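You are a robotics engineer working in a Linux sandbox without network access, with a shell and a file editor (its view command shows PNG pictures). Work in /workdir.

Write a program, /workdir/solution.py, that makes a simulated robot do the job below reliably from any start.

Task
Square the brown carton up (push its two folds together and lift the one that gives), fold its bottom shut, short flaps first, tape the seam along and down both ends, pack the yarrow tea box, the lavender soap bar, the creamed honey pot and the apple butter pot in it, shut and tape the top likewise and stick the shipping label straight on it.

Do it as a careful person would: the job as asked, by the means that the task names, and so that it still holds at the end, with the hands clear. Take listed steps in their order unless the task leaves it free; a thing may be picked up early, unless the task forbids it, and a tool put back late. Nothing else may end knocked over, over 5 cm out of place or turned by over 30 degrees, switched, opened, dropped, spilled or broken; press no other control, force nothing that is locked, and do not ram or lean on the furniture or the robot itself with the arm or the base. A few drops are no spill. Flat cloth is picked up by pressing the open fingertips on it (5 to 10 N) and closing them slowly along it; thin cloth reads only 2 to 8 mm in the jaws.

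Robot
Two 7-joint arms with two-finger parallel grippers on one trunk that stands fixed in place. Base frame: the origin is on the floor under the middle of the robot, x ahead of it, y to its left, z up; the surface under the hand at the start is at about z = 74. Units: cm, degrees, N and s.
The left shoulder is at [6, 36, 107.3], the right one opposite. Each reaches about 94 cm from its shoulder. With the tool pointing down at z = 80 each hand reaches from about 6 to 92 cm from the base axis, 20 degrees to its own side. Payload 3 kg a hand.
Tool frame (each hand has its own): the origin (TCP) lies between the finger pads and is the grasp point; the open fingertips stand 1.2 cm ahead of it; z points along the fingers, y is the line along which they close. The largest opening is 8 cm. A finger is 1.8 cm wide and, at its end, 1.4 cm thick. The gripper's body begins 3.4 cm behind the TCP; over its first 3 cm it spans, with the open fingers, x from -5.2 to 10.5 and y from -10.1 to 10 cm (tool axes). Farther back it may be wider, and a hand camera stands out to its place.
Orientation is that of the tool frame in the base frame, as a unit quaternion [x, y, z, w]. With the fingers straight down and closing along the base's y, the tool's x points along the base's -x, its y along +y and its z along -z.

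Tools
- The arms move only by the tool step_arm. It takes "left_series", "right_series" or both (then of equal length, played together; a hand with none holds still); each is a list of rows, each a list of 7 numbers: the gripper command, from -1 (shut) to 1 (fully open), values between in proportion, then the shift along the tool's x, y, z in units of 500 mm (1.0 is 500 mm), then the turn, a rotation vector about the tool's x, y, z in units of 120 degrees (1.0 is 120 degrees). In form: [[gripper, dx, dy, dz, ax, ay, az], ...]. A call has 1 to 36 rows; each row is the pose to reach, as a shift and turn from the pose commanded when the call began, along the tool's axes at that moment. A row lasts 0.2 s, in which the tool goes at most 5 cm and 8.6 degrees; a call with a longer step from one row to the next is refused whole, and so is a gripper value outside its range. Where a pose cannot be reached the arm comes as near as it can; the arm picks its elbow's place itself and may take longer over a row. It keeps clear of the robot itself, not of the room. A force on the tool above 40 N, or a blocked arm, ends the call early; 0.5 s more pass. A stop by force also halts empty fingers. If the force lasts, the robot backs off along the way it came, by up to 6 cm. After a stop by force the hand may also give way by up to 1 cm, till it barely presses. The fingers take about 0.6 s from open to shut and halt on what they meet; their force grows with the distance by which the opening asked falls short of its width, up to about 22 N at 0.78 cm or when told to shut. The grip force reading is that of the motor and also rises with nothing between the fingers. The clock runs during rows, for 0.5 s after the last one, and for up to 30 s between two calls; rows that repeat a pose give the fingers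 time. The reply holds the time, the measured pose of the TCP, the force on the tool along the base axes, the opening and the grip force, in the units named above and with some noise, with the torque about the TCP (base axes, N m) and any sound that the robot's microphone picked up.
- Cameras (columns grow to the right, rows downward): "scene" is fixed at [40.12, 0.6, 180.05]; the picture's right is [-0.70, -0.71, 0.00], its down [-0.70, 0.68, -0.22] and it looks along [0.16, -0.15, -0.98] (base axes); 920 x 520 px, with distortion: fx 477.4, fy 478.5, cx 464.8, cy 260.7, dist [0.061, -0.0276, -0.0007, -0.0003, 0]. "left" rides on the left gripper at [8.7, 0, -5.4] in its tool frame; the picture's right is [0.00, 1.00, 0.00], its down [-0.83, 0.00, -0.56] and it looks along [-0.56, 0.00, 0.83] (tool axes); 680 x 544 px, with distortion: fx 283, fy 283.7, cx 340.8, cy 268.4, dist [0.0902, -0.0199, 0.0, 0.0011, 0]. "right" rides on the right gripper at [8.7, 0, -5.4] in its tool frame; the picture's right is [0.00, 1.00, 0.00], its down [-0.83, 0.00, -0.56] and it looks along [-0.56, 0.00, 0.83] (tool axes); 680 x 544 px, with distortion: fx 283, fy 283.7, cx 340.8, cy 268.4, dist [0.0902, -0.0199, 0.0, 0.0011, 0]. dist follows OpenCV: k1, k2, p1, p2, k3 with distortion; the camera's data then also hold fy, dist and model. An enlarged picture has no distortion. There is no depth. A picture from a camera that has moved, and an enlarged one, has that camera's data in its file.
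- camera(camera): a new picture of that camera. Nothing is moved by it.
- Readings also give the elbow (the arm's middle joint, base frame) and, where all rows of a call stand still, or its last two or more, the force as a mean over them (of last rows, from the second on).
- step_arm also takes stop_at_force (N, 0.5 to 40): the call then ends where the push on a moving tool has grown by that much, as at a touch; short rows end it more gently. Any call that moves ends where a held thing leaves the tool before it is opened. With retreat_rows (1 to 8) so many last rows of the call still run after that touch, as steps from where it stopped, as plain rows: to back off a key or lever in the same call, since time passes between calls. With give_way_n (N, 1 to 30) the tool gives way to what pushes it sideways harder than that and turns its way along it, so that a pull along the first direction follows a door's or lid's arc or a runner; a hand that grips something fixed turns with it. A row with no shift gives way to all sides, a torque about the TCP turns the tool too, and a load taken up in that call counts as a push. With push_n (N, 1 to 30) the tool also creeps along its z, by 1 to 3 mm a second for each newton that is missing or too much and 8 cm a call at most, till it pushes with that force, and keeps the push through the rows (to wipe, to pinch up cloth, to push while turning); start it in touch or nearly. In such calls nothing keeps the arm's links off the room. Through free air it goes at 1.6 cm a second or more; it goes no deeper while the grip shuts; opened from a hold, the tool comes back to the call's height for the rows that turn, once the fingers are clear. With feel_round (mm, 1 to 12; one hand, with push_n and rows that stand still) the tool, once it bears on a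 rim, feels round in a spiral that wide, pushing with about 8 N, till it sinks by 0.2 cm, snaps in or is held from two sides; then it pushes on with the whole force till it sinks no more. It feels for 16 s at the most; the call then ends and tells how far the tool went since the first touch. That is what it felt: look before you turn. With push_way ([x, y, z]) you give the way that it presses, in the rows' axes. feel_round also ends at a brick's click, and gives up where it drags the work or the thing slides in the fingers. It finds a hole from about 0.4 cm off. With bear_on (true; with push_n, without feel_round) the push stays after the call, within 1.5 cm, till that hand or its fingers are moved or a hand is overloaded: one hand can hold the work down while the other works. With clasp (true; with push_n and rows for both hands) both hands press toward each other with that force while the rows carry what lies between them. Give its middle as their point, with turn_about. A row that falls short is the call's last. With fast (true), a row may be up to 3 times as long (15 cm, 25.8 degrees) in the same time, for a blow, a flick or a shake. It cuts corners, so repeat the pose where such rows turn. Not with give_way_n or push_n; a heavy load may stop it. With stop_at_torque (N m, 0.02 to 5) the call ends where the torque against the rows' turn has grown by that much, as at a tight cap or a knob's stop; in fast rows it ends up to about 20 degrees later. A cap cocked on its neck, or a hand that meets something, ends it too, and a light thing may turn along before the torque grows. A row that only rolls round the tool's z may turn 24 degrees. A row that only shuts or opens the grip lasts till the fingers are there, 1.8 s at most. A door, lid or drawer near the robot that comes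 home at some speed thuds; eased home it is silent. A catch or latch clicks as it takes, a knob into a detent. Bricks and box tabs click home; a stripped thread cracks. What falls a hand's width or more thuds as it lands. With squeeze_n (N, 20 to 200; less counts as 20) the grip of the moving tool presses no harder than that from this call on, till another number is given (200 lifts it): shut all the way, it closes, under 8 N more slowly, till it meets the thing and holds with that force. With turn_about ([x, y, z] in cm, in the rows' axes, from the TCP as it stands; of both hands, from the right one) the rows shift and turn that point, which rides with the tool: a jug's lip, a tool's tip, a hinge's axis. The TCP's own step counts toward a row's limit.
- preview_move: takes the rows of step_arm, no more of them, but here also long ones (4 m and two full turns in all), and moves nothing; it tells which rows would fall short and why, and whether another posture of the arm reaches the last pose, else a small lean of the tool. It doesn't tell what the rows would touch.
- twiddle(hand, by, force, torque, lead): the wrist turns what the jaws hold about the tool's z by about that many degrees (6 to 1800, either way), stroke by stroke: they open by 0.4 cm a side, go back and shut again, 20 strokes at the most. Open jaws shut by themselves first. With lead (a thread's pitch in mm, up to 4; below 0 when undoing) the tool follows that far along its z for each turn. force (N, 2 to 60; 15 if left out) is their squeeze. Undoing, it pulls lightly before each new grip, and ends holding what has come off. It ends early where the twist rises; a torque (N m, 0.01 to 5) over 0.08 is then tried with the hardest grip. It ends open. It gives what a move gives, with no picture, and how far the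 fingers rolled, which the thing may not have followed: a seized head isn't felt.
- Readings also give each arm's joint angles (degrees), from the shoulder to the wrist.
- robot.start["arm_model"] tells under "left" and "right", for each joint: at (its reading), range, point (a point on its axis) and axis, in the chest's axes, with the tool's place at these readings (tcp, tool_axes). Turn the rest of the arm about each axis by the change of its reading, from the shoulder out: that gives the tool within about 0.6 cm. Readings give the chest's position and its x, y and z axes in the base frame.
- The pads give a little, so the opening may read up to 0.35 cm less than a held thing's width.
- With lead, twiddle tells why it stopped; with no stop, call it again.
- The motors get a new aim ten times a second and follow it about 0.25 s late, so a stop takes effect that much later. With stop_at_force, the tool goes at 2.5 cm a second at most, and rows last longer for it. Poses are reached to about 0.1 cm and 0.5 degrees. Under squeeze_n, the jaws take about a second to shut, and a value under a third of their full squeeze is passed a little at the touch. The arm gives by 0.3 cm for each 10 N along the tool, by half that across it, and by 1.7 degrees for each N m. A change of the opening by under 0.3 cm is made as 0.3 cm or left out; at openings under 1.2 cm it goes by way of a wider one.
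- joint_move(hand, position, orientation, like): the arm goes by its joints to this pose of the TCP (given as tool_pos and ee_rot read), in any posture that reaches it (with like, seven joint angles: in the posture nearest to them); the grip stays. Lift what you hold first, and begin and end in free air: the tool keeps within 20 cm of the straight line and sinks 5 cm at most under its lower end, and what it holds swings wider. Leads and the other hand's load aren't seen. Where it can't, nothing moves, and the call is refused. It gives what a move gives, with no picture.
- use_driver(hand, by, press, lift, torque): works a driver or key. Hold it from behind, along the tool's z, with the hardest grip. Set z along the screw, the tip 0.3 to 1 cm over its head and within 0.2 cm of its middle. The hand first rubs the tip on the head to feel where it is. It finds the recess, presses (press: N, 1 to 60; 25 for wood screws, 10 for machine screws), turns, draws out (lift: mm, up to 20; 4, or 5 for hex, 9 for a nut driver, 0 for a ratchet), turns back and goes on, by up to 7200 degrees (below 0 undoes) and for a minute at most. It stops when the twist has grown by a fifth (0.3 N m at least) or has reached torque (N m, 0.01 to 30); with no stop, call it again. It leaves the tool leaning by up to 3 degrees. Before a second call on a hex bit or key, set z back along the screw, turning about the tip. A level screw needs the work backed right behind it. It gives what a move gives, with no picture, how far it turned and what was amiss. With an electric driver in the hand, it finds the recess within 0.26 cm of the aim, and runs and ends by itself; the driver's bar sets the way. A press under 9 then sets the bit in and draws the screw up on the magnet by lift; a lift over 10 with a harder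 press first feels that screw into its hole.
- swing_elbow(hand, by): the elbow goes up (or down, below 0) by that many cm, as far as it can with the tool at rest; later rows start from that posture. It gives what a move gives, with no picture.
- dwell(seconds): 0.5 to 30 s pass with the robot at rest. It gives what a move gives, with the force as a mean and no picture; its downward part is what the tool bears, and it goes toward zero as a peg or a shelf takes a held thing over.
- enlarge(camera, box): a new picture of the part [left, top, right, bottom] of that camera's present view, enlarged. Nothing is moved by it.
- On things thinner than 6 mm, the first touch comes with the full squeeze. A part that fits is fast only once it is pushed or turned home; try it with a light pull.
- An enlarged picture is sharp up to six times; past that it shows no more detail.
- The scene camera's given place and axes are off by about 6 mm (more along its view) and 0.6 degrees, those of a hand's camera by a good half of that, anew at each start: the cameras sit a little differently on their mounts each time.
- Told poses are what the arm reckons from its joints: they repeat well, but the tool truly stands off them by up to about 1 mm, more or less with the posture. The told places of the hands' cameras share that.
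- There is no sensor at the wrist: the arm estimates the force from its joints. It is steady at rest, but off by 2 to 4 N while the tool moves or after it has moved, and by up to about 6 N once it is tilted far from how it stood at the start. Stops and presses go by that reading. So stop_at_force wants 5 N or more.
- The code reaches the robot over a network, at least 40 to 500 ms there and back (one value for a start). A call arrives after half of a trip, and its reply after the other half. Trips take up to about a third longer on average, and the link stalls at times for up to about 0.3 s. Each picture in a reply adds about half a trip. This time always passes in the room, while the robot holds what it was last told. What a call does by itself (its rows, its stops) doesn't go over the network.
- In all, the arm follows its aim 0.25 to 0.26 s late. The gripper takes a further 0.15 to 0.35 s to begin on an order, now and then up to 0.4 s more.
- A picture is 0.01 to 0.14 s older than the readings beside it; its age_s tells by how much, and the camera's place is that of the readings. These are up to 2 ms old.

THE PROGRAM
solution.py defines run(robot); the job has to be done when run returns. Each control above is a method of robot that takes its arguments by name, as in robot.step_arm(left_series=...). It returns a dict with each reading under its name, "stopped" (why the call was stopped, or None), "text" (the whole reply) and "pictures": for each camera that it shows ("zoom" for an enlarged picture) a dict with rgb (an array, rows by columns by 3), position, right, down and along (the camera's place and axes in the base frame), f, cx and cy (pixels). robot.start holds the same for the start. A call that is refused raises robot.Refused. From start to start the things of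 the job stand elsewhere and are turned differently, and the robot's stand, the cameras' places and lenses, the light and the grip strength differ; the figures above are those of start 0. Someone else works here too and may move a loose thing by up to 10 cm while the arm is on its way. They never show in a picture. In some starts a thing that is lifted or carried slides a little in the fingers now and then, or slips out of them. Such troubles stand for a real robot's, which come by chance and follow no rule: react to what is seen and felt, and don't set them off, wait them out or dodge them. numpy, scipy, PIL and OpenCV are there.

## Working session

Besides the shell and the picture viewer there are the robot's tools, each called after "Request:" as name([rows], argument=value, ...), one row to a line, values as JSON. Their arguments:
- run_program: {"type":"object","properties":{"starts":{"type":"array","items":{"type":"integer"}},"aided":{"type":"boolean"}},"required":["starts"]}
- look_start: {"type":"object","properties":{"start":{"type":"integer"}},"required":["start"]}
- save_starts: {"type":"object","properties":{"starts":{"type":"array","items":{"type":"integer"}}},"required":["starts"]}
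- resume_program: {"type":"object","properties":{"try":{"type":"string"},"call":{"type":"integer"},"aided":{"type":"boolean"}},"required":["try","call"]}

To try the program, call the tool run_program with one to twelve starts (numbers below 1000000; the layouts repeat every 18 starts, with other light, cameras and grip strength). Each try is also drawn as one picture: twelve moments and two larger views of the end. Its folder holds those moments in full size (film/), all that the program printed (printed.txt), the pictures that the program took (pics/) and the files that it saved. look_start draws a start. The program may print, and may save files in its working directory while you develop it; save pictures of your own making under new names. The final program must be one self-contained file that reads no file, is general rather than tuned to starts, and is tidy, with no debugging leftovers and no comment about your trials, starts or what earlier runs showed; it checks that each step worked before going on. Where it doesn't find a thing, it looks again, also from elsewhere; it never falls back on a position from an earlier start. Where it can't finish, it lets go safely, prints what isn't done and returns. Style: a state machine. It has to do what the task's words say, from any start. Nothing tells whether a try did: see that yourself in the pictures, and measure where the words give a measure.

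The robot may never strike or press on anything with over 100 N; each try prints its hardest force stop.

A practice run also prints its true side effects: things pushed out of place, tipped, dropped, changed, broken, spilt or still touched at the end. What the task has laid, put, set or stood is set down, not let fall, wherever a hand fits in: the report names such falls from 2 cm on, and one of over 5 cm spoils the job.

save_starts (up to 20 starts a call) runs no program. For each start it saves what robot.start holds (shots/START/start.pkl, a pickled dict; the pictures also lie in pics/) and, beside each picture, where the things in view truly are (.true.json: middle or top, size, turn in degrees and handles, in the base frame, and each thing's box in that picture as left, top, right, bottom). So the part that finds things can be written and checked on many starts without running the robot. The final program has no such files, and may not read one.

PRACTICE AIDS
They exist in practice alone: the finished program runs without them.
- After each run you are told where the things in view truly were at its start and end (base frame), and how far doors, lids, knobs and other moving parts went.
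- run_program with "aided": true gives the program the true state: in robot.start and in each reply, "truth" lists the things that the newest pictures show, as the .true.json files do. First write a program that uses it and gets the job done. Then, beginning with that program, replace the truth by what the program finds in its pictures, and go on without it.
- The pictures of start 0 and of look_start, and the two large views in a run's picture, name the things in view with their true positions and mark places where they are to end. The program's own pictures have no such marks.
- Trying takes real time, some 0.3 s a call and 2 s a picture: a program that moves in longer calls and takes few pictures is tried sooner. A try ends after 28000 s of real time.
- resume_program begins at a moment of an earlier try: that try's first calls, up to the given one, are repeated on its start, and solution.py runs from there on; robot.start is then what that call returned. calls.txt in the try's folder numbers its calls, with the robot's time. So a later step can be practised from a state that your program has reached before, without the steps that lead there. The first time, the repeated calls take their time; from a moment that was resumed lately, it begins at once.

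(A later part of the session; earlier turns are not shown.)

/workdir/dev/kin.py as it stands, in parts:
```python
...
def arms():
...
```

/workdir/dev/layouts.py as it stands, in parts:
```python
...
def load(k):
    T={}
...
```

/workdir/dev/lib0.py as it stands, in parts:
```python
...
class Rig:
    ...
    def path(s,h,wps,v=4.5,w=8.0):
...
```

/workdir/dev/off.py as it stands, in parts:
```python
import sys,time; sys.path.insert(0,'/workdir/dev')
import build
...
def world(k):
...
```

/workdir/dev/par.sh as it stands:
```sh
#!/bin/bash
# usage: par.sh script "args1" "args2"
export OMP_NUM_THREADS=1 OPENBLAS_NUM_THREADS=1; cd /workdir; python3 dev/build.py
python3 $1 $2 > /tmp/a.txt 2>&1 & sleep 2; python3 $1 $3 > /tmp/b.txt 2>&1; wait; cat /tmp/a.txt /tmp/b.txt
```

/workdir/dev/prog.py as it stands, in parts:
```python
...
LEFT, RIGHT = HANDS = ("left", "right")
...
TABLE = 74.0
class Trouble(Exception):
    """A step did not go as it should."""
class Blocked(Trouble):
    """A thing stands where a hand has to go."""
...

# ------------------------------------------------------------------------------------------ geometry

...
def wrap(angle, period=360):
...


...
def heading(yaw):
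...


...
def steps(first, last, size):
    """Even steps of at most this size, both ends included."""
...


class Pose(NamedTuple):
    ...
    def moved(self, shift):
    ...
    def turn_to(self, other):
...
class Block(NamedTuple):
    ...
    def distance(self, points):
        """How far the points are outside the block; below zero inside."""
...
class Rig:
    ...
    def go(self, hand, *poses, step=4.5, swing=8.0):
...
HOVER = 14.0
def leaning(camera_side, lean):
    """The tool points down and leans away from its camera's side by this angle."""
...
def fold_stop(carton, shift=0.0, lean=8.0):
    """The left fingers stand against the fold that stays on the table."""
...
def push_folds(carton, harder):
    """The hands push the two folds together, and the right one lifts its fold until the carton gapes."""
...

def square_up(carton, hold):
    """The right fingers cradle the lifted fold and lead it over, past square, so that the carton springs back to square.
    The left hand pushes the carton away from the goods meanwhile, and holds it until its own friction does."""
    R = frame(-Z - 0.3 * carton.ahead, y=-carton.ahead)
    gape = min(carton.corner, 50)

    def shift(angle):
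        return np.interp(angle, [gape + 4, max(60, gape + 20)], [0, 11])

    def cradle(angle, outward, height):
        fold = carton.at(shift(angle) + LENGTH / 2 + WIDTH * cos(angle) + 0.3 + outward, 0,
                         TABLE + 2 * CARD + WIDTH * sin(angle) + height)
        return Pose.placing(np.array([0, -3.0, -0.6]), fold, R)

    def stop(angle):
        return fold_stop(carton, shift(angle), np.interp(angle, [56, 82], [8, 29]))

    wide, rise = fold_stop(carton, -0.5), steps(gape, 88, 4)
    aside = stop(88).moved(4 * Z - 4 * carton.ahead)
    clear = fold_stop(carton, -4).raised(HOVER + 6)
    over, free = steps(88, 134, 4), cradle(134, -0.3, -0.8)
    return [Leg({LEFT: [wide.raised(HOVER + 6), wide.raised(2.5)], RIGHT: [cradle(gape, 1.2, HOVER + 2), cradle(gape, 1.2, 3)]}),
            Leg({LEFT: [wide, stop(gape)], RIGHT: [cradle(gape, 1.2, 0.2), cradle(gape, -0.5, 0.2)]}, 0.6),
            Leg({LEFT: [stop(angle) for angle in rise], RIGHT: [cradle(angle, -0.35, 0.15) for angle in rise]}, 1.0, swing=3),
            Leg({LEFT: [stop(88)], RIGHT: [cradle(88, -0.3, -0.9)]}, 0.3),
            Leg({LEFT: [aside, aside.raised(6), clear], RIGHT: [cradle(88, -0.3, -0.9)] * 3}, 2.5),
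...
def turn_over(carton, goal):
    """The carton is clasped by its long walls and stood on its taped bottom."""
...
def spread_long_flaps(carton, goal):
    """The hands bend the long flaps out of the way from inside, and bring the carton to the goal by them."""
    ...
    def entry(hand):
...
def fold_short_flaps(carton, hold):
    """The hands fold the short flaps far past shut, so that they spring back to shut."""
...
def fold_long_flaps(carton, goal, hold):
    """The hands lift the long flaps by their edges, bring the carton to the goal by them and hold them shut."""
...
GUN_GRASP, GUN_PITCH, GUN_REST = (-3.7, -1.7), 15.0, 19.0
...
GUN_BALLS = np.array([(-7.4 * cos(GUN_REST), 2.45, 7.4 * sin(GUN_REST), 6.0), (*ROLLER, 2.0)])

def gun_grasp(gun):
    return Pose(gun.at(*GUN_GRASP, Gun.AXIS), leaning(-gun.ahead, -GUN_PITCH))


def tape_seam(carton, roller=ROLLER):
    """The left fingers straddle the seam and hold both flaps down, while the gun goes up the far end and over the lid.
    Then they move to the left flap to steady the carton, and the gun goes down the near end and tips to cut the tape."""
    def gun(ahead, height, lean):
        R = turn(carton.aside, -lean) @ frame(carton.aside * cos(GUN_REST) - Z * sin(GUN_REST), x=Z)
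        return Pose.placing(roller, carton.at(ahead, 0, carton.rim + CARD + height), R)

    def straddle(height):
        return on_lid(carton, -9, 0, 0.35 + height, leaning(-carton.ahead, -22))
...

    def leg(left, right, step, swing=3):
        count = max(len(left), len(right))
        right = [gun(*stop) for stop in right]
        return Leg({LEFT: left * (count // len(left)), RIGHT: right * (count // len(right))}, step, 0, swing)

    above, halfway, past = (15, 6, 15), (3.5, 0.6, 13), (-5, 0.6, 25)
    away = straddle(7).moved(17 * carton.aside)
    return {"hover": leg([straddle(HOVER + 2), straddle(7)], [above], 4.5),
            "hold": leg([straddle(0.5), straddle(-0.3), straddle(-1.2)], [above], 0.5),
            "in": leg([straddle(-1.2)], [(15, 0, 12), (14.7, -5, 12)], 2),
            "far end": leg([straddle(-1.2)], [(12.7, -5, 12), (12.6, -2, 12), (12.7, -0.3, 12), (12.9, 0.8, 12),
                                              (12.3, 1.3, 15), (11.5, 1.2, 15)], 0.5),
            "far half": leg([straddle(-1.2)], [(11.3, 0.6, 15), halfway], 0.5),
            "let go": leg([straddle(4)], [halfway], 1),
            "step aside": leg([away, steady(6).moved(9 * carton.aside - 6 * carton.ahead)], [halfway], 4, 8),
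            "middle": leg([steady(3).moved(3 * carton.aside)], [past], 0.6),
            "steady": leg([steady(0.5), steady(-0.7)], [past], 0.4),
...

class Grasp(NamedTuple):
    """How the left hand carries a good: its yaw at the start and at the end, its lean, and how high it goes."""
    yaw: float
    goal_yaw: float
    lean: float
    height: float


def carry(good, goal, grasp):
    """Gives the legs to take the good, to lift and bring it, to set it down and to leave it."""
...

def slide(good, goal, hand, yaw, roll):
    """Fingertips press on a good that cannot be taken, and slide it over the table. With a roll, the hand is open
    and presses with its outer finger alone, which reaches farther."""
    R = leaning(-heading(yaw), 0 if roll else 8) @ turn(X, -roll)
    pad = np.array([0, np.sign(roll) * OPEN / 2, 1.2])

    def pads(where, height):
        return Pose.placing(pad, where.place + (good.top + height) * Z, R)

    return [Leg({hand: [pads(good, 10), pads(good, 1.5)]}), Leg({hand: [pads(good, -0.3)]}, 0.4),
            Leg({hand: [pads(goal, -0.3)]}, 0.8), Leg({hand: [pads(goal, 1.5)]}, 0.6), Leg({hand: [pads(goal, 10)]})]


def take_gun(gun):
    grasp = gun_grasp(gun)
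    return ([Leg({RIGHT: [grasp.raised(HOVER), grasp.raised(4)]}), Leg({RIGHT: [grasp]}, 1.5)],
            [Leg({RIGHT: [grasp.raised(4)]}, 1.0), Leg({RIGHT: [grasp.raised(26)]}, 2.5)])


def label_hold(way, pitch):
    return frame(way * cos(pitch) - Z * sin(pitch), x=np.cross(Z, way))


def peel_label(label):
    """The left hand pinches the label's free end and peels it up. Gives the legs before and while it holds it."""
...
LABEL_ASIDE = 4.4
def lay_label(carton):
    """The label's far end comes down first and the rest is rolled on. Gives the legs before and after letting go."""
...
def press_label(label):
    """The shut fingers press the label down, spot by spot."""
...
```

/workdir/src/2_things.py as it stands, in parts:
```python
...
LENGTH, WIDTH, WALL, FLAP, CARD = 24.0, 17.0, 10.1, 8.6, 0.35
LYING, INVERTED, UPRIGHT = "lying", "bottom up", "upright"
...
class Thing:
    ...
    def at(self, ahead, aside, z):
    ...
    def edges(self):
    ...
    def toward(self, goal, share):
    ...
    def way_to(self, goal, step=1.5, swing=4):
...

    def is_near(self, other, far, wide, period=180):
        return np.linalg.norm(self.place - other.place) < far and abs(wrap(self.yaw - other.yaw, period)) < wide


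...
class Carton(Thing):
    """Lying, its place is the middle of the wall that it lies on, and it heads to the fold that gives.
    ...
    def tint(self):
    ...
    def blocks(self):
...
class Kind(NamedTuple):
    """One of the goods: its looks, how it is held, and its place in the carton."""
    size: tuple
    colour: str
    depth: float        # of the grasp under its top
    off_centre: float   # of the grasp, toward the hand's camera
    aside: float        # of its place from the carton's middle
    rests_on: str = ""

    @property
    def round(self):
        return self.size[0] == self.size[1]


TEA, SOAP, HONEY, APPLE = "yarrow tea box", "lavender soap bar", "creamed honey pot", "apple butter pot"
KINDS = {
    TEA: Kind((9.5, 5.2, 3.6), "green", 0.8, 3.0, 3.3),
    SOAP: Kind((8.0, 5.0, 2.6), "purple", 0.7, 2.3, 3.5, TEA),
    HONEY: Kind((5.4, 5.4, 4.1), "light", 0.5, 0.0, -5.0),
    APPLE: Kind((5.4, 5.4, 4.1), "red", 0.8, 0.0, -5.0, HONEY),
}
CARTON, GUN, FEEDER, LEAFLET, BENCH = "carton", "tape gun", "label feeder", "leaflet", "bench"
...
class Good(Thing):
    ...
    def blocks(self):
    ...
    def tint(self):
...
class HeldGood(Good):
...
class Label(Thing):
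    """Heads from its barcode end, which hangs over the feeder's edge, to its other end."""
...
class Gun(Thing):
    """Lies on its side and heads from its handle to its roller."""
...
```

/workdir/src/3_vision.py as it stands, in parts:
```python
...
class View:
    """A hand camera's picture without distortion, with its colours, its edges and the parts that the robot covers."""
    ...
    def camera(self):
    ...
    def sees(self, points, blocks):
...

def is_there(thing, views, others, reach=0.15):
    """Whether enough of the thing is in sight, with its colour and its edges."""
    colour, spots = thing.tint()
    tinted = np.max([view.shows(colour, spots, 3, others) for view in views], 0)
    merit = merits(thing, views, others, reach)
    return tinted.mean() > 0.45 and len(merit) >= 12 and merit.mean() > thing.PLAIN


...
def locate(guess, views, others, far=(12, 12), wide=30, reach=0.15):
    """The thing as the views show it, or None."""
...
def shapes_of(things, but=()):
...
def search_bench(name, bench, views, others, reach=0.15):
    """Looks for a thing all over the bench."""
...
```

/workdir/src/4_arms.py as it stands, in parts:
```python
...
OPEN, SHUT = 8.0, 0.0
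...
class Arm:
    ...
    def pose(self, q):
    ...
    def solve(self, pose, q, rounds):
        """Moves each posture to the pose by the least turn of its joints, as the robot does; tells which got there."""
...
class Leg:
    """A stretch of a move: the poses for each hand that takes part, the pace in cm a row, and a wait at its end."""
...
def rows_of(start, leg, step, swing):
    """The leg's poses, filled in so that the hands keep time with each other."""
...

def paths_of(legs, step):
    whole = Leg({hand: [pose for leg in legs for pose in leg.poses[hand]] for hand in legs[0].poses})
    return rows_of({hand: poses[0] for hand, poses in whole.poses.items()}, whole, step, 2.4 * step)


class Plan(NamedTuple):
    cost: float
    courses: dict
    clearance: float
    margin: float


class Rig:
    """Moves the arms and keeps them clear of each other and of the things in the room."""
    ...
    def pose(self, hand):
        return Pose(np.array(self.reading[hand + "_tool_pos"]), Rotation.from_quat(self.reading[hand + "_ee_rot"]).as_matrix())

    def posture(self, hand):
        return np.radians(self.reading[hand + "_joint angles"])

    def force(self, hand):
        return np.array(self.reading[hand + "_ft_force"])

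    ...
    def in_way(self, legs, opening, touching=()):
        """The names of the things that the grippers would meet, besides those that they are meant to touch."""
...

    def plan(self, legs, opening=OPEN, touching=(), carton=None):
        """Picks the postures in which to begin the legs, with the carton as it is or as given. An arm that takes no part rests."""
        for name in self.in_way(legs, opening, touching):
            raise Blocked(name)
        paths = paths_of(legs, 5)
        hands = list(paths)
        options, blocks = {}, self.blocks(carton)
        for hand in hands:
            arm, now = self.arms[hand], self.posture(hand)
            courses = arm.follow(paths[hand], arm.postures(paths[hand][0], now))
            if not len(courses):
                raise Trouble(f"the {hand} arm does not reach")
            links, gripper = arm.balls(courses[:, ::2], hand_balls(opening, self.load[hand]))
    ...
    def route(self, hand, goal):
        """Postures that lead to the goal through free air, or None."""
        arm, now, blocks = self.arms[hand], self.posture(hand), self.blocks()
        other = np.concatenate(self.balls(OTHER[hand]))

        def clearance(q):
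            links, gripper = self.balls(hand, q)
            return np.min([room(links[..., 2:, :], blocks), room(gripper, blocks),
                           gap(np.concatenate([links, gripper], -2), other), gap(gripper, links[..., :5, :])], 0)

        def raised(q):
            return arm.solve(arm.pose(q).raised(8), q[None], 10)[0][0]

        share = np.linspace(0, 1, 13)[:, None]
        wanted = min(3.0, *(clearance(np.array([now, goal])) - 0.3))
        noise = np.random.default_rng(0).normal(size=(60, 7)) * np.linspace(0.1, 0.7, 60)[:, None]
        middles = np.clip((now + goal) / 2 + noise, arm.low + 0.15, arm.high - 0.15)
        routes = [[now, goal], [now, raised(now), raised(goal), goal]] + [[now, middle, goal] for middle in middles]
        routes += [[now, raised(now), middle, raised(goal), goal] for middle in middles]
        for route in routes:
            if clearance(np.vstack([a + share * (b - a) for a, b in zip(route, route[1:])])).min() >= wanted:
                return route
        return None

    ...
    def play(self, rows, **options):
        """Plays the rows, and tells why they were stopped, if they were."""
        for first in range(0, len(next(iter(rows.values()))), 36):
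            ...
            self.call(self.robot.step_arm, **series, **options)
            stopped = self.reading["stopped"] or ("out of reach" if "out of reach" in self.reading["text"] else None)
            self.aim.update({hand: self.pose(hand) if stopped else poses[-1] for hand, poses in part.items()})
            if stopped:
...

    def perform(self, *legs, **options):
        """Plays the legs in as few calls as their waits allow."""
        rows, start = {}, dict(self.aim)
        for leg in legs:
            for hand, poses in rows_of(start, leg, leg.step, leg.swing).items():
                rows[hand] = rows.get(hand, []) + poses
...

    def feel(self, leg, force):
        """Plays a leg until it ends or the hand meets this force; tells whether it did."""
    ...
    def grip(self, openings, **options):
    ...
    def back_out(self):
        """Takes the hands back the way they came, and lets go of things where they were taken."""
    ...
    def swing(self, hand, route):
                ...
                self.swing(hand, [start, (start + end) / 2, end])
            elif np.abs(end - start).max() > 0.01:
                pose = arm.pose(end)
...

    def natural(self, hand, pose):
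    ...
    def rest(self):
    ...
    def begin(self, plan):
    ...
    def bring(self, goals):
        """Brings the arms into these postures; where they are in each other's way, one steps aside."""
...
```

```bash
cd /workdir; python3 - <<'E'
s=open('src/1_base.py').read()
s=s.replace('''# ------------------------------------------------------------------------------------------ geometry''','''class Moved(Trouble):
    """A thing is no longer where the move was planned for."""


class Lost(Trouble):
    """A thing is not in sight where it ought to be."""


# ------------------------------------------------------------------------------------------ geometry''')
open('src/1_base.py','w').write(s)

s=open('src/4_arms.py').read()
a=s.index("def paths_of("); b=s.index("class Plan(")
s=s[:a]+'''def paths_of(legs, step):
    """The poses of the hands through all the legs; a hand waits where a leg leaves it out."""
    last = {hand: poses[0] for leg in legs[::-1] for hand, poses in leg.poses.items()}
    paths = {hand: [] for hand in last}
    for leg in legs:
        rows = rows_of(last, leg, step, 2.4 * step)
        for hand in paths:
            paths[hand] += rows.get(hand, [last[hand]] * len(next(iter(rows.values()))))
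            last[hand] = paths[hand][-1]
    return paths


'''+s[b:]
s=s.replace('''        """Plays the legs in as few calls as their waits allow."""
        rows, start = {}, dict(self.aim)
        for leg in legs:
''','''        """Plays the legs, which are all for the same hands, in as few calls as their waits allow."""
        rows, start = {}, dict(self.aim)
        for leg in legs:
''')
s=s.replace("elif np.abs(end - start).max() > 0.01:","elif np.abs(end - start).max() > 0.05:")
s=s.replace('''    def plan(self, legs, opening=OPEN, touching=(), carton=None):
        """Picks the postures in which to begin the legs, with the carton as it is or as given. An arm that takes no part rests."""
        for name in self.in_way(legs, opening, touching):
            raise Blocked(name)
''','''    def check(self, legs, opening, touching):
        for name in self.in_way(legs, opening, touching):
            raise Blocked(name)

    def plan(self, legs, opening, touching, carton=None):
        """Picks the postures in which to begin the legs, with the carton as it is or as given. An arm that takes no part rests."""
        self.check(legs, opening, touching)
''')
s=s.replace("        wanted = min(3.0, *(clearance(np.array([now, goal])) - 0.3))\n","        wanted = min(3.0, *(clearance(np.array([now, goal])) - 0.3))\n")
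open('src/4_arms.py','w').write(s)

s=open('src/2_things.py').read()
s=s.replace('''    aside: float        # of its place from the carton's middle
''','''    lean: float         # of the hand, which keeps its camera off the carton's wall
    aside: float        # of its place from the carton's middle
''')
s=s.replace('0.8, 3.0, 3.3)','0.8, 3.0, 15, 3.3)').replace('0.7, 2.3, 3.5, TEA)','0.7, 2.3, 15, 3.5, TEA)').replace('0.5, 0.0, -5.0)','0.5, 0.0, 19, -5.0)').replace('0.8, 0.0, -5.0, HONEY)','0.8, 0.0, 19, -5.0, HONEY)')
s=s.replace('''    def is_near(self''','''    def put(self, place, **changes):
        return replace(self, x=place[0], y=place[1], **changes)

    def gap_to(self, other):
        points = self.edges()[0]
        return min(block.distance(points).min() for block in other.blocks())

    def is_near(self''')
open('src/2_things.py','w').write(s)

s=open('src/5_moves.py').read()
s=s.replace('''def square_up(carton, hold):''','''def square_up(carton, goal, hold):''')
s=s.replace('''    The left hand pushes the carton away from the goods meanwhile, and holds it until its own friction does."""''','''    The left hand pushes the carton along to the goal meanwhile, and holds it until its own friction does."""''')
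s=s.replace('''    gape = min(carton.corner, 50)
''','''    gape = min(carton.corner, 80)
''')
s=s.replace("[gape + 4, max(60, gape + 20)], [0, 11])","[gape + 4, max(60, gape + 8)], [0, (goal.place - carton.place) @ carton.ahead])")
s=s.replace("wide, rise = fold_stop(carton, -0.5), steps(gape, 88, 4)","wide, rise = stop(gape).moved(-0.5 * carton.ahead), steps(gape, 88, 4)")
a=s.index("class Grasp("); b=s.index("def slide(")
s=s[:a]+'''def carry(good, goal, yaw, goal_yaw, height):
    """The left hand takes the good at about this yaw, and puts it down at about that one. Gives the legs to reach for it,
    to lift and bring it, to lower it and to leave it. A box comes down a little aside, clear of the carton's wall."""
    kind = good.kind

    def holding(thing, about):
        yaw = about if kind.round else about + wrap(thing.yaw - about, 180)
        return Pose(thing.place - kind.off_centre * heading(yaw) + (thing.top - kind.depth) * Z, leaning(-heading(yaw), kind.lean))

    take, put = holding(good, yaw), holding(goal, goal_yaw)
    lifted, aside = take.raised(height), put.moved(-0.4 * kind.off_centre * heading(goal_yaw))
    above = aside.raised(lifted.p[2] - put.p[2])
    over = [Pose(lifted.toward(above, share).p, leaning(-heading(yaw + share * (goal_yaw - yaw)), kind.lean))
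            for share in steps(0, 1, 0.125)[1:-1]]
    return ([Leg({LEFT: [take.raised(9), take.raised(3.5)]}), Leg({LEFT: [take]}, 0.5)],
            [Leg({LEFT: [take.raised(2)]}, 1.0), Leg({LEFT: [lifted, *over, above]}, 3.5)],
            [Leg({LEFT: [aside.raised(6), put.raised(3)]}, 2.5), Leg({LEFT: [put.raised(-0.15)]}, 0.4)],
            [Leg({LEFT: [put.raised(3)]}, 1.5), Leg({LEFT: [put.raised(9), above]})])


'''+s[b:]
a=s.index("def take_gun("); b=s.index("def label_hold(")
s=s[:a]+s[b:]
a=s.index("def gun_grasp("); b=s.index("def tape_seam(")
s=s[:a]+'''def fetch_gun(gun):
    """Gives the legs to reach for the gun, to lift it, to lay it back and to leave it."""
    grasp = Pose(gun.at(*GUN_GRASP, Gun.AXIS), leaning(-gun.ahead, -GUN_PITCH))
    return ([Leg({RIGHT: [grasp.raised(HOVER), grasp.raised(4)]}), Leg({RIGHT: [grasp]}, 0.5)],
            [Leg({RIGHT: [grasp.raised(4)]}, 1.0), Leg({RIGHT: [grasp.raised(30)]}, 2.5)],
            [Leg({RIGHT: [grasp.raised(30), grasp.raised(4)]}, 2.5, swing=5), Leg({RIGHT: [grasp]}, 0.4)],
            [Leg({RIGHT: [grasp.raised(4)]}, 1.5), Leg({RIGHT: [grasp.raised(HOVER + 6)]})])


'''+s[b:]
s=s.replace('''    return {"hover": leg([straddle(HOVER + 2), straddle(7)], [above], 4.5),
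            "hold": leg([straddle(0.5), straddle(-0.3), straddle(-1.2)], [above], 0.5),''','''    return {"hover": leg([straddle(HOVER + 2)], [(15, 10, 15)], 3, 5),
            "down": leg([straddle(7)], [above], 3),
            "hold": leg([straddle(0.5), straddle(-0.3), straddle(-1.2)], [above], 0.5),''')
open('src/5_moves.py','w').write(s)
E
cat > src/6_job.py <<'E'
# -------------------------------------------------------------------------------------------- the job

TRIES = 4
WORK_RADIUS = 23.0
SURVEY_POSES = [{LEFT: ((64, 16, 112), 0, 22), RIGHT: ((64, -52, 112), 0, 22)},
                {LEFT: ((64, 2, 110), -85, 10), RIGHT: ((64, -32, 110), 85, 10)},
                {LEFT: ((52, 24, 118), -30, 15), RIGHT: ((52, -40, 118), 30, 15)}]
FLAPS_UP = dict(right=0, far=0, left=0, near=0)
LONG_SPREAD = dict(right=-70, left=-70)
SHORT_SHUT = dict(far=89, near=89)
LONG_AJAR = dict(right=45, left=45)
ALL_SHUT = dict(right=90, far=90, left=90, near=90)


def cheapest(options, plan_for, enough=3):
    """Of the first few options that can be planned, the one with the cheapest plan, and that plan."""
    plans, troubles = [], [Trouble("there is no place for the move")]
    for option in options:
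        try:
            plans.append((option, plan_for(option)))
        except Trouble as trouble:
            troubles.append(trouble)
        if len(plans) == enough:
            break
    if not plans:
        raise max(troubles[::-1], key=lambda trouble: isinstance(trouble, Blocked) and trouble.name in KINDS)
    return min(plans, key=lambda entry: entry[1].cost)


def grasp_yaws(good):
    """The yaws at which the left hand can take the good."""
    return [yaw for yaw in (range(-210, 91, 30) if good.kind.round else wrap(good.yaw, 180) + np.array([-180, 0, 180])) if -240 < yaw < 110]


def jaws_for(good):
    return good.kind.size[1] + 1.8


class Job:
    """The states are the methods from `survey` on. Each one does a step and looks at the result; `next_state` then
    tells from what was seen which step is due, so a step that did not work is done again."""

    def __init__(self, robot):
        self.robot, self.things = robot, {}
        self.rig = Rig(robot, self.things)
        self.mounts = {hand: np.zeros(6) for hand in HANDS}
        self.flat_site = self.fold_site = self.tape_site = None
        self.packed, self.taped, self.label = {}, [], None
        self.in_way, self.pressed = None, False
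        self.tries, self.attempt = Counter(), 0

    @property
    def carton(self):
        return self.things[CARTON]

    def run(self):
        state = self.survey
        while state:
            step = state.__name__, len(self.packed), len(self.taped)
            self.attempt, self.tries[step] = self.tries[step], self.tries[step] + 1
            if self.attempt >= TRIES + 4 * (state in (self.make_room, self.recover, self.search)):
                return self.give_up()
            try:
                state = state() or self.next_state()
            except Trouble as trouble:
                print(f"{state.__name__}: {trouble}")
                state = self.state_after(trouble, state)
        return None

    def next_state(self):
        carton, to_pack = self.carton, self.taped and len(self.packed) < len(KINDS)
        if carton.stance == LYING:
            if carton.corner < 10 and not carton.is_near(self.flat_site, 2.5, 5):
                return self.lay_out
            if self.goods_near(self.fold_site, self.tape_site):
                return self.make_room
            return self.open_up if carton.corner < 10 else self.square if carton.corner < 82 else self.stand
        if carton.stance in self.taped:
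            return self.turn if carton.stance == INVERTED else self.finish if self.pressed else self.press if self.label else self.stick
        if min(carton.left, carton.right) > 25 and not to_pack:
            return self.tape if min(carton.left, carton.right) > 37 and carton.is_near(self.tape_site, 4, 8) else self.fold_long
        if min(carton.far, carton.near) > 82 and not to_pack:
            return self.fold_long
        if max(carton.left, carton.right) > -45 or not carton.is_near(self.fold_site, 4, 10):
            return self.spread
        return self.pack if to_pack else self.fold_short

    def state_after(self, trouble, state):
        if state in (self.survey, self.search):
            return state
        if isinstance(trouble, Blocked) and trouble.name in KINDS:
            self.in_way = trouble.name
            return self.make_room
        return self.next_state() if isinstance(trouble, Moved) else self.search if isinstance(trouble, Lost) else self.recover

    # ---- looking

    def views(self):
        balls = np.vstack([part for hand in HANDS for part in self.rig.balls(hand)])
        return [View(self.robot.camera(camera=hand)["pictures"][hand], hand, self.mounts[hand], balls) for hand in HANDS]

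    def views_all_round(self):
        views = []
        self.rig.grip(dict.fromkeys(HANDS, OPEN))
        for poses in SURVEY_POSES[:2 + (self.attempt > 0)]:
            self.rig.bring({hand: self.rig.natural(hand, Pose(np.array(place, float), leaning(-heading(yaw), lean)))
                            for hand, (place, yaw, lean) in poses.items()})
            views += self.views()
        return views

    def look(self, *names):
        """Finds the named things anew, and any loose thing that has left its place in sight."""
        views = self.views()
        for name in [*names, *(name for name in (GUN, *KINDS) if name in self.things and name not in names)]:
            thing, others = self.things[name], shapes_of(self.things, [name])
            if name in names or (is_in_sight(thing, views, others) and not is_there(thing, views, others, 0.5)):
                seen = locate(thing, views, others)
                if seen and (name in names or not seen.is_near(thing, 1.5, 10)):
                    self.things[name] = seen
                elif name in names:
                    raise Lost(f"the {name} is not in sight")
        return views

    def approach(self, plan, openings, *names):
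        """Brings the hands to the start of a move, and looks from there whether the plan still holds."""
        before = dict(self.things)
        self.rig.grip(openings)
        self.rig.begin(plan)
        self.look(*names)
        for name, thing in self.things.items():
            if not thing.is_near(before[name], 2, 8):
                raise Moved(f"the {name} has moved")

    # ---- planning

    def goods_near(self, *sites):
        return [name for name in KINDS if name in self.things and any(self.crowds(self.things[name], site) for site in sites)]

    @staticmethod
    def crowds(good, site):
        return np.linalg.norm((good.edges()[0] - site.place)[:, :2], axis=1).min() < WORK_RADIUS

    def met_by(self, name, way):
        """The names of the things that this one would come up against on its way."""
        return [other for other, thing in self.things.items() if other not in (name, BENCH)
                and min(where.gap_to(thing) for where in way) < min(0.8, self.things[name].gap_to(thing) - 0.2)]

    def site_cost(self, *moves):
        """What it costs the arms to make the moves, each with its carton, and to clear the goods away for them."""
        met = {name for carton, legs in moves for name in self.met_by(CARTON, [carton]) + self.rig.in_way(legs, OPEN, [CARTON])}
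        if met - set(KINDS):
            return np.inf
        try:
            return 4 * len(met) + sum(self.rig.plan(legs, OPEN, [CARTON, *KINDS], carton).cost for carton, legs in moves)
        except Trouble:
            return np.inf

    def choose_sites(self):
        """Picks where on the bench the carton is opened, where its short flaps are folded and where it is taped."""
        def best(sites, cost):
            costs = [cost(site) for site in sites]
            if min(costs) == np.inf:
                raise Trouble("the bench has no room for the carton")
            return sites[np.argmin(costs)]

        def flat_cost(flat):
            gaping = replace(flat, corner=17)
            return (self.site_cost((flat, push_folds(flat, 0)), (gaping, square_up(gaping, gaping.put(gaping.at(6, 0, 0)), 0)))
                    + 0.1 * np.linalg.norm(flat.place - self.carton.place))

        def fold_cost(site):
            spread, good = replace(site, **LONG_SPREAD), Good(site.x, site.y, 0, HONEY)
            return (self.site_cost((spread, fold_short_flaps(spread, 0)), (spread, spread_long_flaps(site, site)),
                                   (replace(spread, stance=UPRIGHT), carry(good, good, site.yaw - 270, site.yaw - 270, 20)[3]))
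                    + 3 * len(self.goods_near(site)))

        def tape_cost(site):
            shut, (reach, lift, _, _) = replace(site, **ALL_SHUT), fetch_gun(self.things[GUN])
            try:
                gun_cost = self.rig.plan([*reach, *lift, *tape_seam(shut).values()], OPEN, [CARTON, GUN, *KINDS], shut).cost
            except Trouble:
                return np.inf
            return (gun_cost + self.site_cost((shut, turn_over(shut, shut)), (replace(site, **LONG_SPREAD), fold_long_flaps(site, site, 0)))
                    + 3 * len(self.goods_near(site, self.fold_site)) + 0.1 * np.linalg.norm(site.place - self.fold_site.place))

        xs = max(self.things[BENCH].x + 12, 48) + np.array([0, 4, 8])
        self.flat_site = best([Carton(x + 1, y, -90) for x, y in product(xs, range(-34, -9, 3))], flat_cost)
        self.fold_site = best([Carton(x, y, yaw, INVERTED, 90) for x, y, yaw in product(xs, range(-29, -12, 4), (60, 52))], fold_cost)
        self.tape_site = best([Carton(x, y, 20, INVERTED, 90) for x, y in product(xs, range(-29, -12, 4))], tape_cost)

    def at_site(self, site, **changes):
        return self.carton.put(site.place, **{"yaw": site.yaw, **changes})

    # ---- moves that several states share

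    def work(self, move, goals, opening=OPEN):
        """Makes a two-handed move on the carton, to the best of the goals, and looks at what came of it."""
        def plan_for(index):
            goal = goals()[index]
            for name in self.met_by(CARTON, [goal] + (self.carton.way_to(goal, 4, 12) if goal.stance == self.carton.stance else [])):
                raise Blocked(name)
            return self.rig.plan(move(self.carton, goal), opening, [CARTON])

        index, plan = cheapest(range(len(goals())), plan_for, 1)
        self.approach(plan, dict.fromkeys(HANDS, opening), CARTON)
        goal = goals()[index]
        self.rig.perform(*move(self.carton, goal))
        self.rig.trail, self.things[CARTON] = [], goal
        self.look(CARTON)

    def take(self, hand, reach, width, **options):
        """Goes down round a thing, feeling for a touch, and grips it."""
        self.rig.perform(*reach[:-1])
        if self.rig.feel(reach[-1], 14):
            raise Trouble("the fingers came down on something")
        self.rig.grip({hand: SHUT}, **options)
        if abs(self.rig.width(hand) - width) > 0.6:
            raise Trouble("the fingers missed their hold")

    def check_hold(self, hand, width):
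        if self.rig.width(hand) < width - 1.0:
            self.rig.trail, self.rig.load[hand] = [], ()
            raise Lost("a thing has slipped out of the fingers")

    def set_down(self, hand, lower, opening, leave):
        """Lowers a thing until it bears on what is under it, and only then lets go."""
        self.rig.perform(*lower[:-1])
        self.rig.feel(lower[-1], 10)
        if self.rig.aim[hand].p[2] > lower[-1].poses[hand][-1].p[2] + 1.2:
            raise Trouble("the thing does not go down into its place")
        self.rig.grip({hand: opening})
        self.rig.trail, self.rig.load[hand] = [], ()
        self.rig.perform(*leave)

    def plan_carry(self, name, goal, yaw, goal_yaw, height):
        good = self.things[name]
        reach, lift, lower, leave = carry(good, goal, yaw, goal_yaw, height)
        self.rig.check(reach + lift, jaws_for(good), [name])
        return self.rig.plan(reach + lift + lower + leave, jaws_for(good), [name] + [CARTON] * (goal.foot > TABLE))

    def carry_good(self, name, goal_for, yaw, goal_yaw, height):
        """Takes the good, sees how it sits in the fingers, and sets it down at its goal. Gives where it is then expected."""
        good, width = self.things[name], KINDS[name].size[1]
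        reach, lift, lower, _ = carry(good, goal_for(), yaw, goal_yaw, height)
        self.take(LEFT, reach, width, squeeze_n=20)
        try:
            self.rig.perform(*lift)
        finally:
            self.check_hold(LEFT, width)
        planned, shift = goal_for(), self.rig.aim[LEFT].p - lower[-1].poses[LEFT][-1].p
        self.things[name] = nominal = HeldGood(*(planned.place + shift)[:2], planned.yaw, name, planned.foot + shift[2] - 0.15)
        views = self.look(*[CARTON] * (planned.foot > TABLE))
        self.things[name] = good
        held, goal = locate(nominal, views, [], (3, 3), 10) or nominal, goal_for()
        aim = goal.put(goal.place + nominal.place - held.place, yaw=goal.yaw + nominal.yaw - held.yaw, foot=goal.foot + nominal.foot - held.foot)
        _, _, lower, leave = carry(good, aim, yaw, goal_yaw, height)
        try:
            self.set_down(LEFT, lower, jaws_for(good), leave)
        finally:
            self.check_hold(LEFT, width)
        self.things[name] = goal

    def free_places(self, good):
        """Places on the bench that are clear of the work and of the other things, the handiest first."""
        bench, places = self.things[BENCH], []
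        for x, y in product(np.arange(bench.x + 7, 74, 2.5), np.arange(-10, bench.y - 6, 2.5)):
            place = good.put((x, y))
            gaps = [place.gap_to(thing) - 3 * (name == FEEDER) for name, thing in self.things.items() if name not in (good.name, BENCH)]
            if min(gaps) > 2.5 and not place.is_near(good, 4, 90) and not any(self.crowds(place, site) for site in (self.fold_site, self.tape_site)):
                places.append((0.15 * np.linalg.norm(place.place - good.place) - min(*gaps, 5), place))
        return [place for _, place in sorted(places, key=lambda entry: entry[0])]

    def plan_take(self, good):
        """A plan to take the good if it stood there."""
        return cheapest(grasp_yaws(good), lambda yaw: self.rig.plan(
            carry(good, good, yaw, yaw, 9)[0], jaws_for(good), [good.name]), 1)[1]

    def slide_free(self, name):
        """Slides a good that the hand cannot take to where it can."""
        good = self.things[name]

        def plan_for(option):
            goal, hand, roll, yaw = option
            return self.rig.plan(slide(good, goal, hand, yaw, roll), OPEN if roll else SHUT, [name])

        def options():
            for far, bearing in product((4, 7, 10, 14, 18), (180, 160, 200, 135, 225, 90, 270)):
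                goal = good.put(good.place + far * heading(bearing))
                if goal.x > self.things[BENCH].x + 6 and goal.y < self.things[BENCH].y - 6 and not self.met_by(name, good.way_to(goal)):
                    try:
                        self.plan_take(goal.toward(good, 1.5 / far))
                    except Trouble:
                        continue
                    yield from ((goal, LEFT, 0, yaw) for yaw in range(-180, 91, 30))
                    yield from ((goal, RIGHT, roll, yaw) for roll, yaw in ((12, 110), (-12, -70)))

        (goal, hand, roll, yaw), plan = cheapest(options(), plan_for)
        self.approach(plan, {hand: OPEN if roll else SHUT}, name)
        self.rig.perform(*slide(self.things[name], goal, hand, yaw, roll))
        self.rig.trail, self.things[name] = [], goal
        self.rig.grip({hand: OPEN})
        self.look(name)

    def can_take(self, name):
        """Whether the hand gets at the good, or would once another good is out of its way."""
        try:
            return bool(self.plan_take(self.things[name]))
        except Trouble as trouble:
            if isinstance(trouble, Blocked) and trouble.name in KINDS:
                raise
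            return False

    # ---- states

    def survey(self):
        self.things.update(survey(self.views_all_round(), self.mounts))
        for name in (BENCH, CARTON, GUN, FEEDER, *KINDS):
            if name not in self.things:
                raise Lost(f"the {name} is not in sight")
        self.choose_sites()

    def lay_out(self):
        self.work(drag_flat, lambda: [self.flat_site], 5.2)

    def make_room(self):
        name, self.in_way = self.in_way or self.goods_near(self.fold_site, self.tape_site)[0], None
        if not self.can_take(name):
            return self.slide_free(name)
        good = self.things[name]
        options = ((goal, yaw) for goal in self.free_places(good)[:30] for yaw in grasp_yaws(good))
        (goal, yaw), plan = cheapest(options, lambda option: self.plan_carry(name, option[0], option[1], option[1], 9), 6)
        self.approach(plan, {LEFT: jaws_for(good)}, name)
        self.carry_good(name, lambda: goal, yaw, yaw, 9)
        self.look(name)
        return None

    def open_up(self):
        self.work(lambda carton, _: push_folds(carton, 0.15 * self.attempt), lambda: [replace(self.carton, corner=17)], 5.2)

    def square(self):
        shifts = (11, 8, 5, 2) if self.carton.corner < 45 else (0,)
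        self.work(lambda carton, goal: square_up(carton, goal, 10 + 8 * self.attempt),
                  lambda: [self.carton.put(self.carton.at(shift, 0, 0), corner=92) for shift in shifts], 6)

    def stand(self):
        self.work(stand_up, lambda: [replace(self.fold_site, yaw=yaw) for yaw in (72, 80, 90)], 6)

    def spread(self):
        self.work(spread_long_flaps, lambda: [self.at_site(self.fold_site, **LONG_SPREAD)])

    def fold_short(self):
        self.work(lambda carton, _: fold_short_flaps(carton, 8 + 8 * self.attempt), lambda: [replace(self.carton, corner=90, **SHORT_SHUT)])

    def fold_long(self):
        self.work(lambda carton, goal: fold_long_flaps(carton, goal, 18 + 4 * self.attempt), lambda: [self.at_site(self.tape_site, **LONG_AJAR)])

    def tape(self):
        reach, lift, lower, leave = fetch_gun(self.things[GUN])
        self.rig.check(reach + lift, 4.4, [GUN])
        plan = self.rig.plan([*reach, *lift, *tape_seam(self.carton).values(), *lower], OPEN, [GUN, CARTON])
        self.approach(plan, {LEFT: OPEN, RIGHT: 4.4}, GUN, CARTON)
        gun = self.things[GUN]
        reach, lift, lower, leave = fetch_gun(gun)
        self.take(RIGHT, reach, 2.2, squeeze_n=20)
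        try:
            self.rig.perform(*lift)
            self.rig.grip({RIGHT: SHUT}, squeeze_n=200)
            self.rig.load[RIGHT] = (GUN_BALLS,)
            del self.things[GUN]
            self.rig.perform(tape_seam(self.carton)["hover"])
            self.look(CARTON)
            self.rig.sounds, legs = "", list(tape_seam(self.carton).values())
            self.rig.perform(*legs[1:8])
            self.rig.grip({LEFT: 4})
            self.rig.perform(*legs[8:])
            self.rig.grip({LEFT: OPEN})
            self.things[CARTON] = replace(self.carton, **ALL_SHUT)
            self.set_down(RIGHT, lower, 4.4, leave)
        finally:
            self.things[GUN] = gun
            self.check_hold(RIGHT, 2.2)
        self.rig.rest()
        self.look(CARTON, GUN)
        if min(self.carton.left, self.carton.right) > 80:
            self.taped.append(self.carton.stance)

    def turn(self):
        self.work(turn_over, lambda: [self.at_site(self.tape_site, stance=UPRIGHT, yaw=yaw, **FLAPS_UP) for yaw in (20, 12)])

    def place_for(self, name):
        kind, carton = KINDS[name], self.carton
        foot = self.packed[kind.rests_on].top if kind.rests_on else TABLE + CARD
        return Good(*carton.at(0, kind.aside, 0)[:2], carton.yaw + 90, name, foot)

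    def pack(self):
        name = list(KINDS)[len(self.packed)]
        if not self.can_take(name):
            return self.slide_free(name)
        goal_yaw = self.carton.yaw - 270
        yaw, plan = cheapest(grasp_yaws(self.things[name]), lambda yaw: self.plan_carry(name, self.place_for(name), yaw, goal_yaw, 23), 12)
        self.approach(plan, {LEFT: jaws_for(self.things[name])}, name)
        self.carry_good(name, lambda: self.place_for(name), yaw, goal_yaw, 23)
        self.look(name)
        self.packed[name] = self.things.pop(name)
        return None

    def stick(self):
        (reach, peel), (lay, leave) = peel_label(self.things[FEEDER]), lay_label(self.carton)
        self.approach(self.rig.plan(reach + peel + lay + leave, 2.7, [FEEDER, CARTON]), {LEFT: 2.7}, FEEDER)
        reach, peel = peel_label(self.things[FEEDER])
        self.rig.perform(*reach)
        self.rig.grip({LEFT: SHUT}, squeeze_n=200)
        self.rig.perform(*peel)
        self.look(CARTON)
        lay, leave = lay_label(self.carton)
        self.rig.perform(*lay)
        self.rig.grip({LEFT: 1.0})
        self.rig.trail = []
        self.rig.perform(*leave)
        self.label = Label(*self.carton.at(0, LABEL_ASIDE, 0)[:2], self.carton.yaw, self.carton.rim + CARD + 0.05)

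    def press(self):
        self.rig.grip({LEFT: OPEN})
        self.rig.begin(self.rig.plan(press_label(self.label), SHUT, [CARTON]))
        self.label = locate(self.label, self.look(CARTON), [], (5, 5)) or self.label
        self.rig.grip({LEFT: SHUT})
        self.rig.perform(*press_label(self.label))
        self.pressed = True

    def finish(self):
        self.rig.grip(dict.fromkeys(HANDS, OPEN))
        self.rig.rest()
        raise SystemExit

    def recover(self):
        """After a move that was cut short: goes back, and looks at the carton again."""
        self.rig.back_out()
        self.rig.load = dict.fromkeys(HANDS, ())
        self.rig.grip(dict.fromkeys(HANDS, OPEN))
        self.rig.rest()
        self.look(CARTON)

    def search(self):
        """Looks for all the loose things from several sides, near their last places and then all over the bench."""
        self.rig.back_out()
        views = self.views_all_round()
        for name in [name for name in (CARTON, GUN, *KINDS) if name in self.things]:
            others = shapes_of(self.things, [name])
            seen = locate(self.things[name], views, others) or (name != CARTON and search_bench(name, self.things[BENCH], views, others))
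            if not seen:
                raise Lost(f"the {name} is not in sight")
            self.things[name] = seen

    def give_up(self):
        print("gave up")


def run(robot):
    Job(robot).run()
E
python3 - <<'E'
s=open('/workdir/src/3_vision.py').read()
s=s.replace('''def is_there(''','''def is_in_sight(thing, views, others):
    return any(view.sees(thing.tint()[1], others).all() for view in views)


def is_there(''')
open('/workdir/src/3_vision.py','w').write(s)
s=open('/workdir/src/6_job.py').read()
s=s.replace('''        state = self.survey
        while state:''','''        state = self.survey
        while not self.finished:''').replace("        raise SystemExit\n","        self.finished = True\n").replace("self.in_way, self.pressed = None, False","self.in_way, self.pressed, self.finished = None, False, False")
open('/workdir/src/6_job.py','w').write(s)
E
cat > dev/dry.py <<'E'
# kinematic dry run of the whole job on the fitted worlds
import sys,time,pickle; sys.path.insert(0,'/workdir/dev')
from off import *
import prog
class Sim:
    Refused=RuntimeError
    def __init__(s,start):
        s.start=start; s.r=dict(start); s.n=0; s.t=0; s.notes=[]
        rig=Rig(s,{}); s.arms=rig.arms; s.q={h:rig.posture(h) for h in HANDS}; s.aim={h:rig.pose(h) for h in HANDS}; s.w={h:8. for h in HANDS}
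    def reply(s,stopped=None):
        r={'stopped':stopped,'text':''}; s.n+=1; s.t+=.7
        for h in HANDS:
            r[h+'_tool_pos']=s.aim[h].p; r[h+'_ee_rot']=Rotation.from_matrix(s.aim[h].R).as_quat(); r[h+'_joint angles']=np.degrees(s.q[h]); r[h+'_width']=s.w[h]; r[h+'_ft_force']=[0,0,0]
        return r
    def step_arm(s,**k):
        for h in HANDS:
            a=s.aim[h]; rows=k.get(h+'_series',[]); assert len(rows)<=36; last=a
            for r in rows:
                p=Pose(a.p+a.R@np.array(r[1:4])*50,a.R@Rotation.from_rotvec(np.array(r[4:])*120,degrees=True).as_matrix())
                assert np.linalg.norm(p.p-last.p)<5 and np.linalg.norm(last.turn_to(p))<8.6; last=p
                q,ok=s.arms[h].solve(p,s.q[h][None],8)
                if not ok[0]: return s.reply('out of reach '+h)
                s.q[h]=q[0]; s.aim[h]=p; w=(r[0]+1)*4; s.w[h]=w if w>0 else s.held
        s.t+=.2*max(len(k.get(h+'_series',[])) for h in HANDS)
        return s.reply()
    def dwell(s,seconds): s.t+=seconds; return s.reply()
    def joint_move(s,hand,position,orientation,like):
        s.q[hand]=np.radians(like); s.aim[hand]=s.arms[hand].pose(s.q[hand]); s.t+=2; return s.reply()
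class Dry(Job):
    def views(s): return []
    def look(s,*n): s.looks+=1; return []
    def take(s,hand,reach,width,**o): s.robot.held=width; return Job.take(s,hand,reach,width,**o)
    def approach(s,plan,*a): s.log[-1]+=f' c{plan.clearance:.0f}m{plan.margin:.0f}'; return Job.approach(s,plan,*a)
    def slide_free(s,n): s.log[-1]+=' SLIDE '+n[:4]; return Job.slide_free(s,n)
    def carry_good(s,n,*a): s.log[-1]+=' '+n[:4]; return Job.carry_good(s,n,*a)
    def next_state(s):
        st=Job.next_state(s); s.log.append(st.__name__[:9].replace('fold_','')); return st
prog.locate=lambda *a,**k:None
for k in map(int,sys.argv[1:]):
    rig,th=world(k); sim=Sim(rig.robot.start); sim.held=0; prog.survey=lambda v,m:dict(th); j=Dry(sim); j.log=['']; j.looks=0; t0=time.time()
    j.run(); print(k,f'{time.time()-t0:.0f}s calls {sim.n} looks {j.looks} T{sim.t:.0f}',[(round(c.x),c.y,c.yaw) for c in (j.flat_site,j.fold_site,j.tape_site) if c],','.join(j.log),flush=True)
E
dev/par.sh dev/dry.py "11 4" "0 15"
```

```text
11 40s calls 205 looks 43 T713 [(59, -10, -90), (58, -17, 60), (62, -17, 20)] ,open_up c11m46,square c6m41,stand c6m22,spread c5m30,shor c5m26,long c1m29,tape c3m18,turn c6m27,spread c5m40,pack c4m19 yarr,pack SLIDE lave c13m45,pack c4m37 lave,pack c3m19 crea,pack c3m23 appl,shor c5m27,long c1m29,tape c3m17,stick c9m25,press,finish,finish
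fold_long: the leaflet is in the way
fold_long: the leaflet is in the way
fold_long: the leaflet is in the way
fold_long: the leaflet is in the way
gave up
4 33s calls 40 looks 14 T165 [(50, -10, -90), (57, -17, 52), (57, -21, 20)] ,open_up c11m27,square c6m28,stand c6m36,spread c5m28,shor c5m25,long,long,long,long,long
0 50s calls 204 looks 43 T718 [(58, -28, -90), (53, -29, 60), (53, -29, 20)] ,lay_out c8m16,open_up c12m43,square c7m39,stand c6m23,spread c5m28,shor c5m22,long c1m25,tape c3m18,turn c8m8,spread c5m35,pack c3m18 yarr,pack c3m18 lave,pack c2m15 crea,pack c2m19 appl,shor c5m19,long c1m23,tape c3m14,stick c11m49,press,finish,finish
make_room: there is no place for the move
make_room: there is no place for the move
make_room: there is no place for the move
make_room: there is no place for the move
make_room: there is no place for the move
make_room: there is no place for the move
make_room: there is no place for the move
gave up
15 21s calls 11 looks 9 T28 [(65, -19, -90), (64, -13, 60), (64, -13, 20)] ,make_room SLIDE yarr c15m23,make_room,make_room,make_room,make_room,make_room,make_room,make_room,make_room
```

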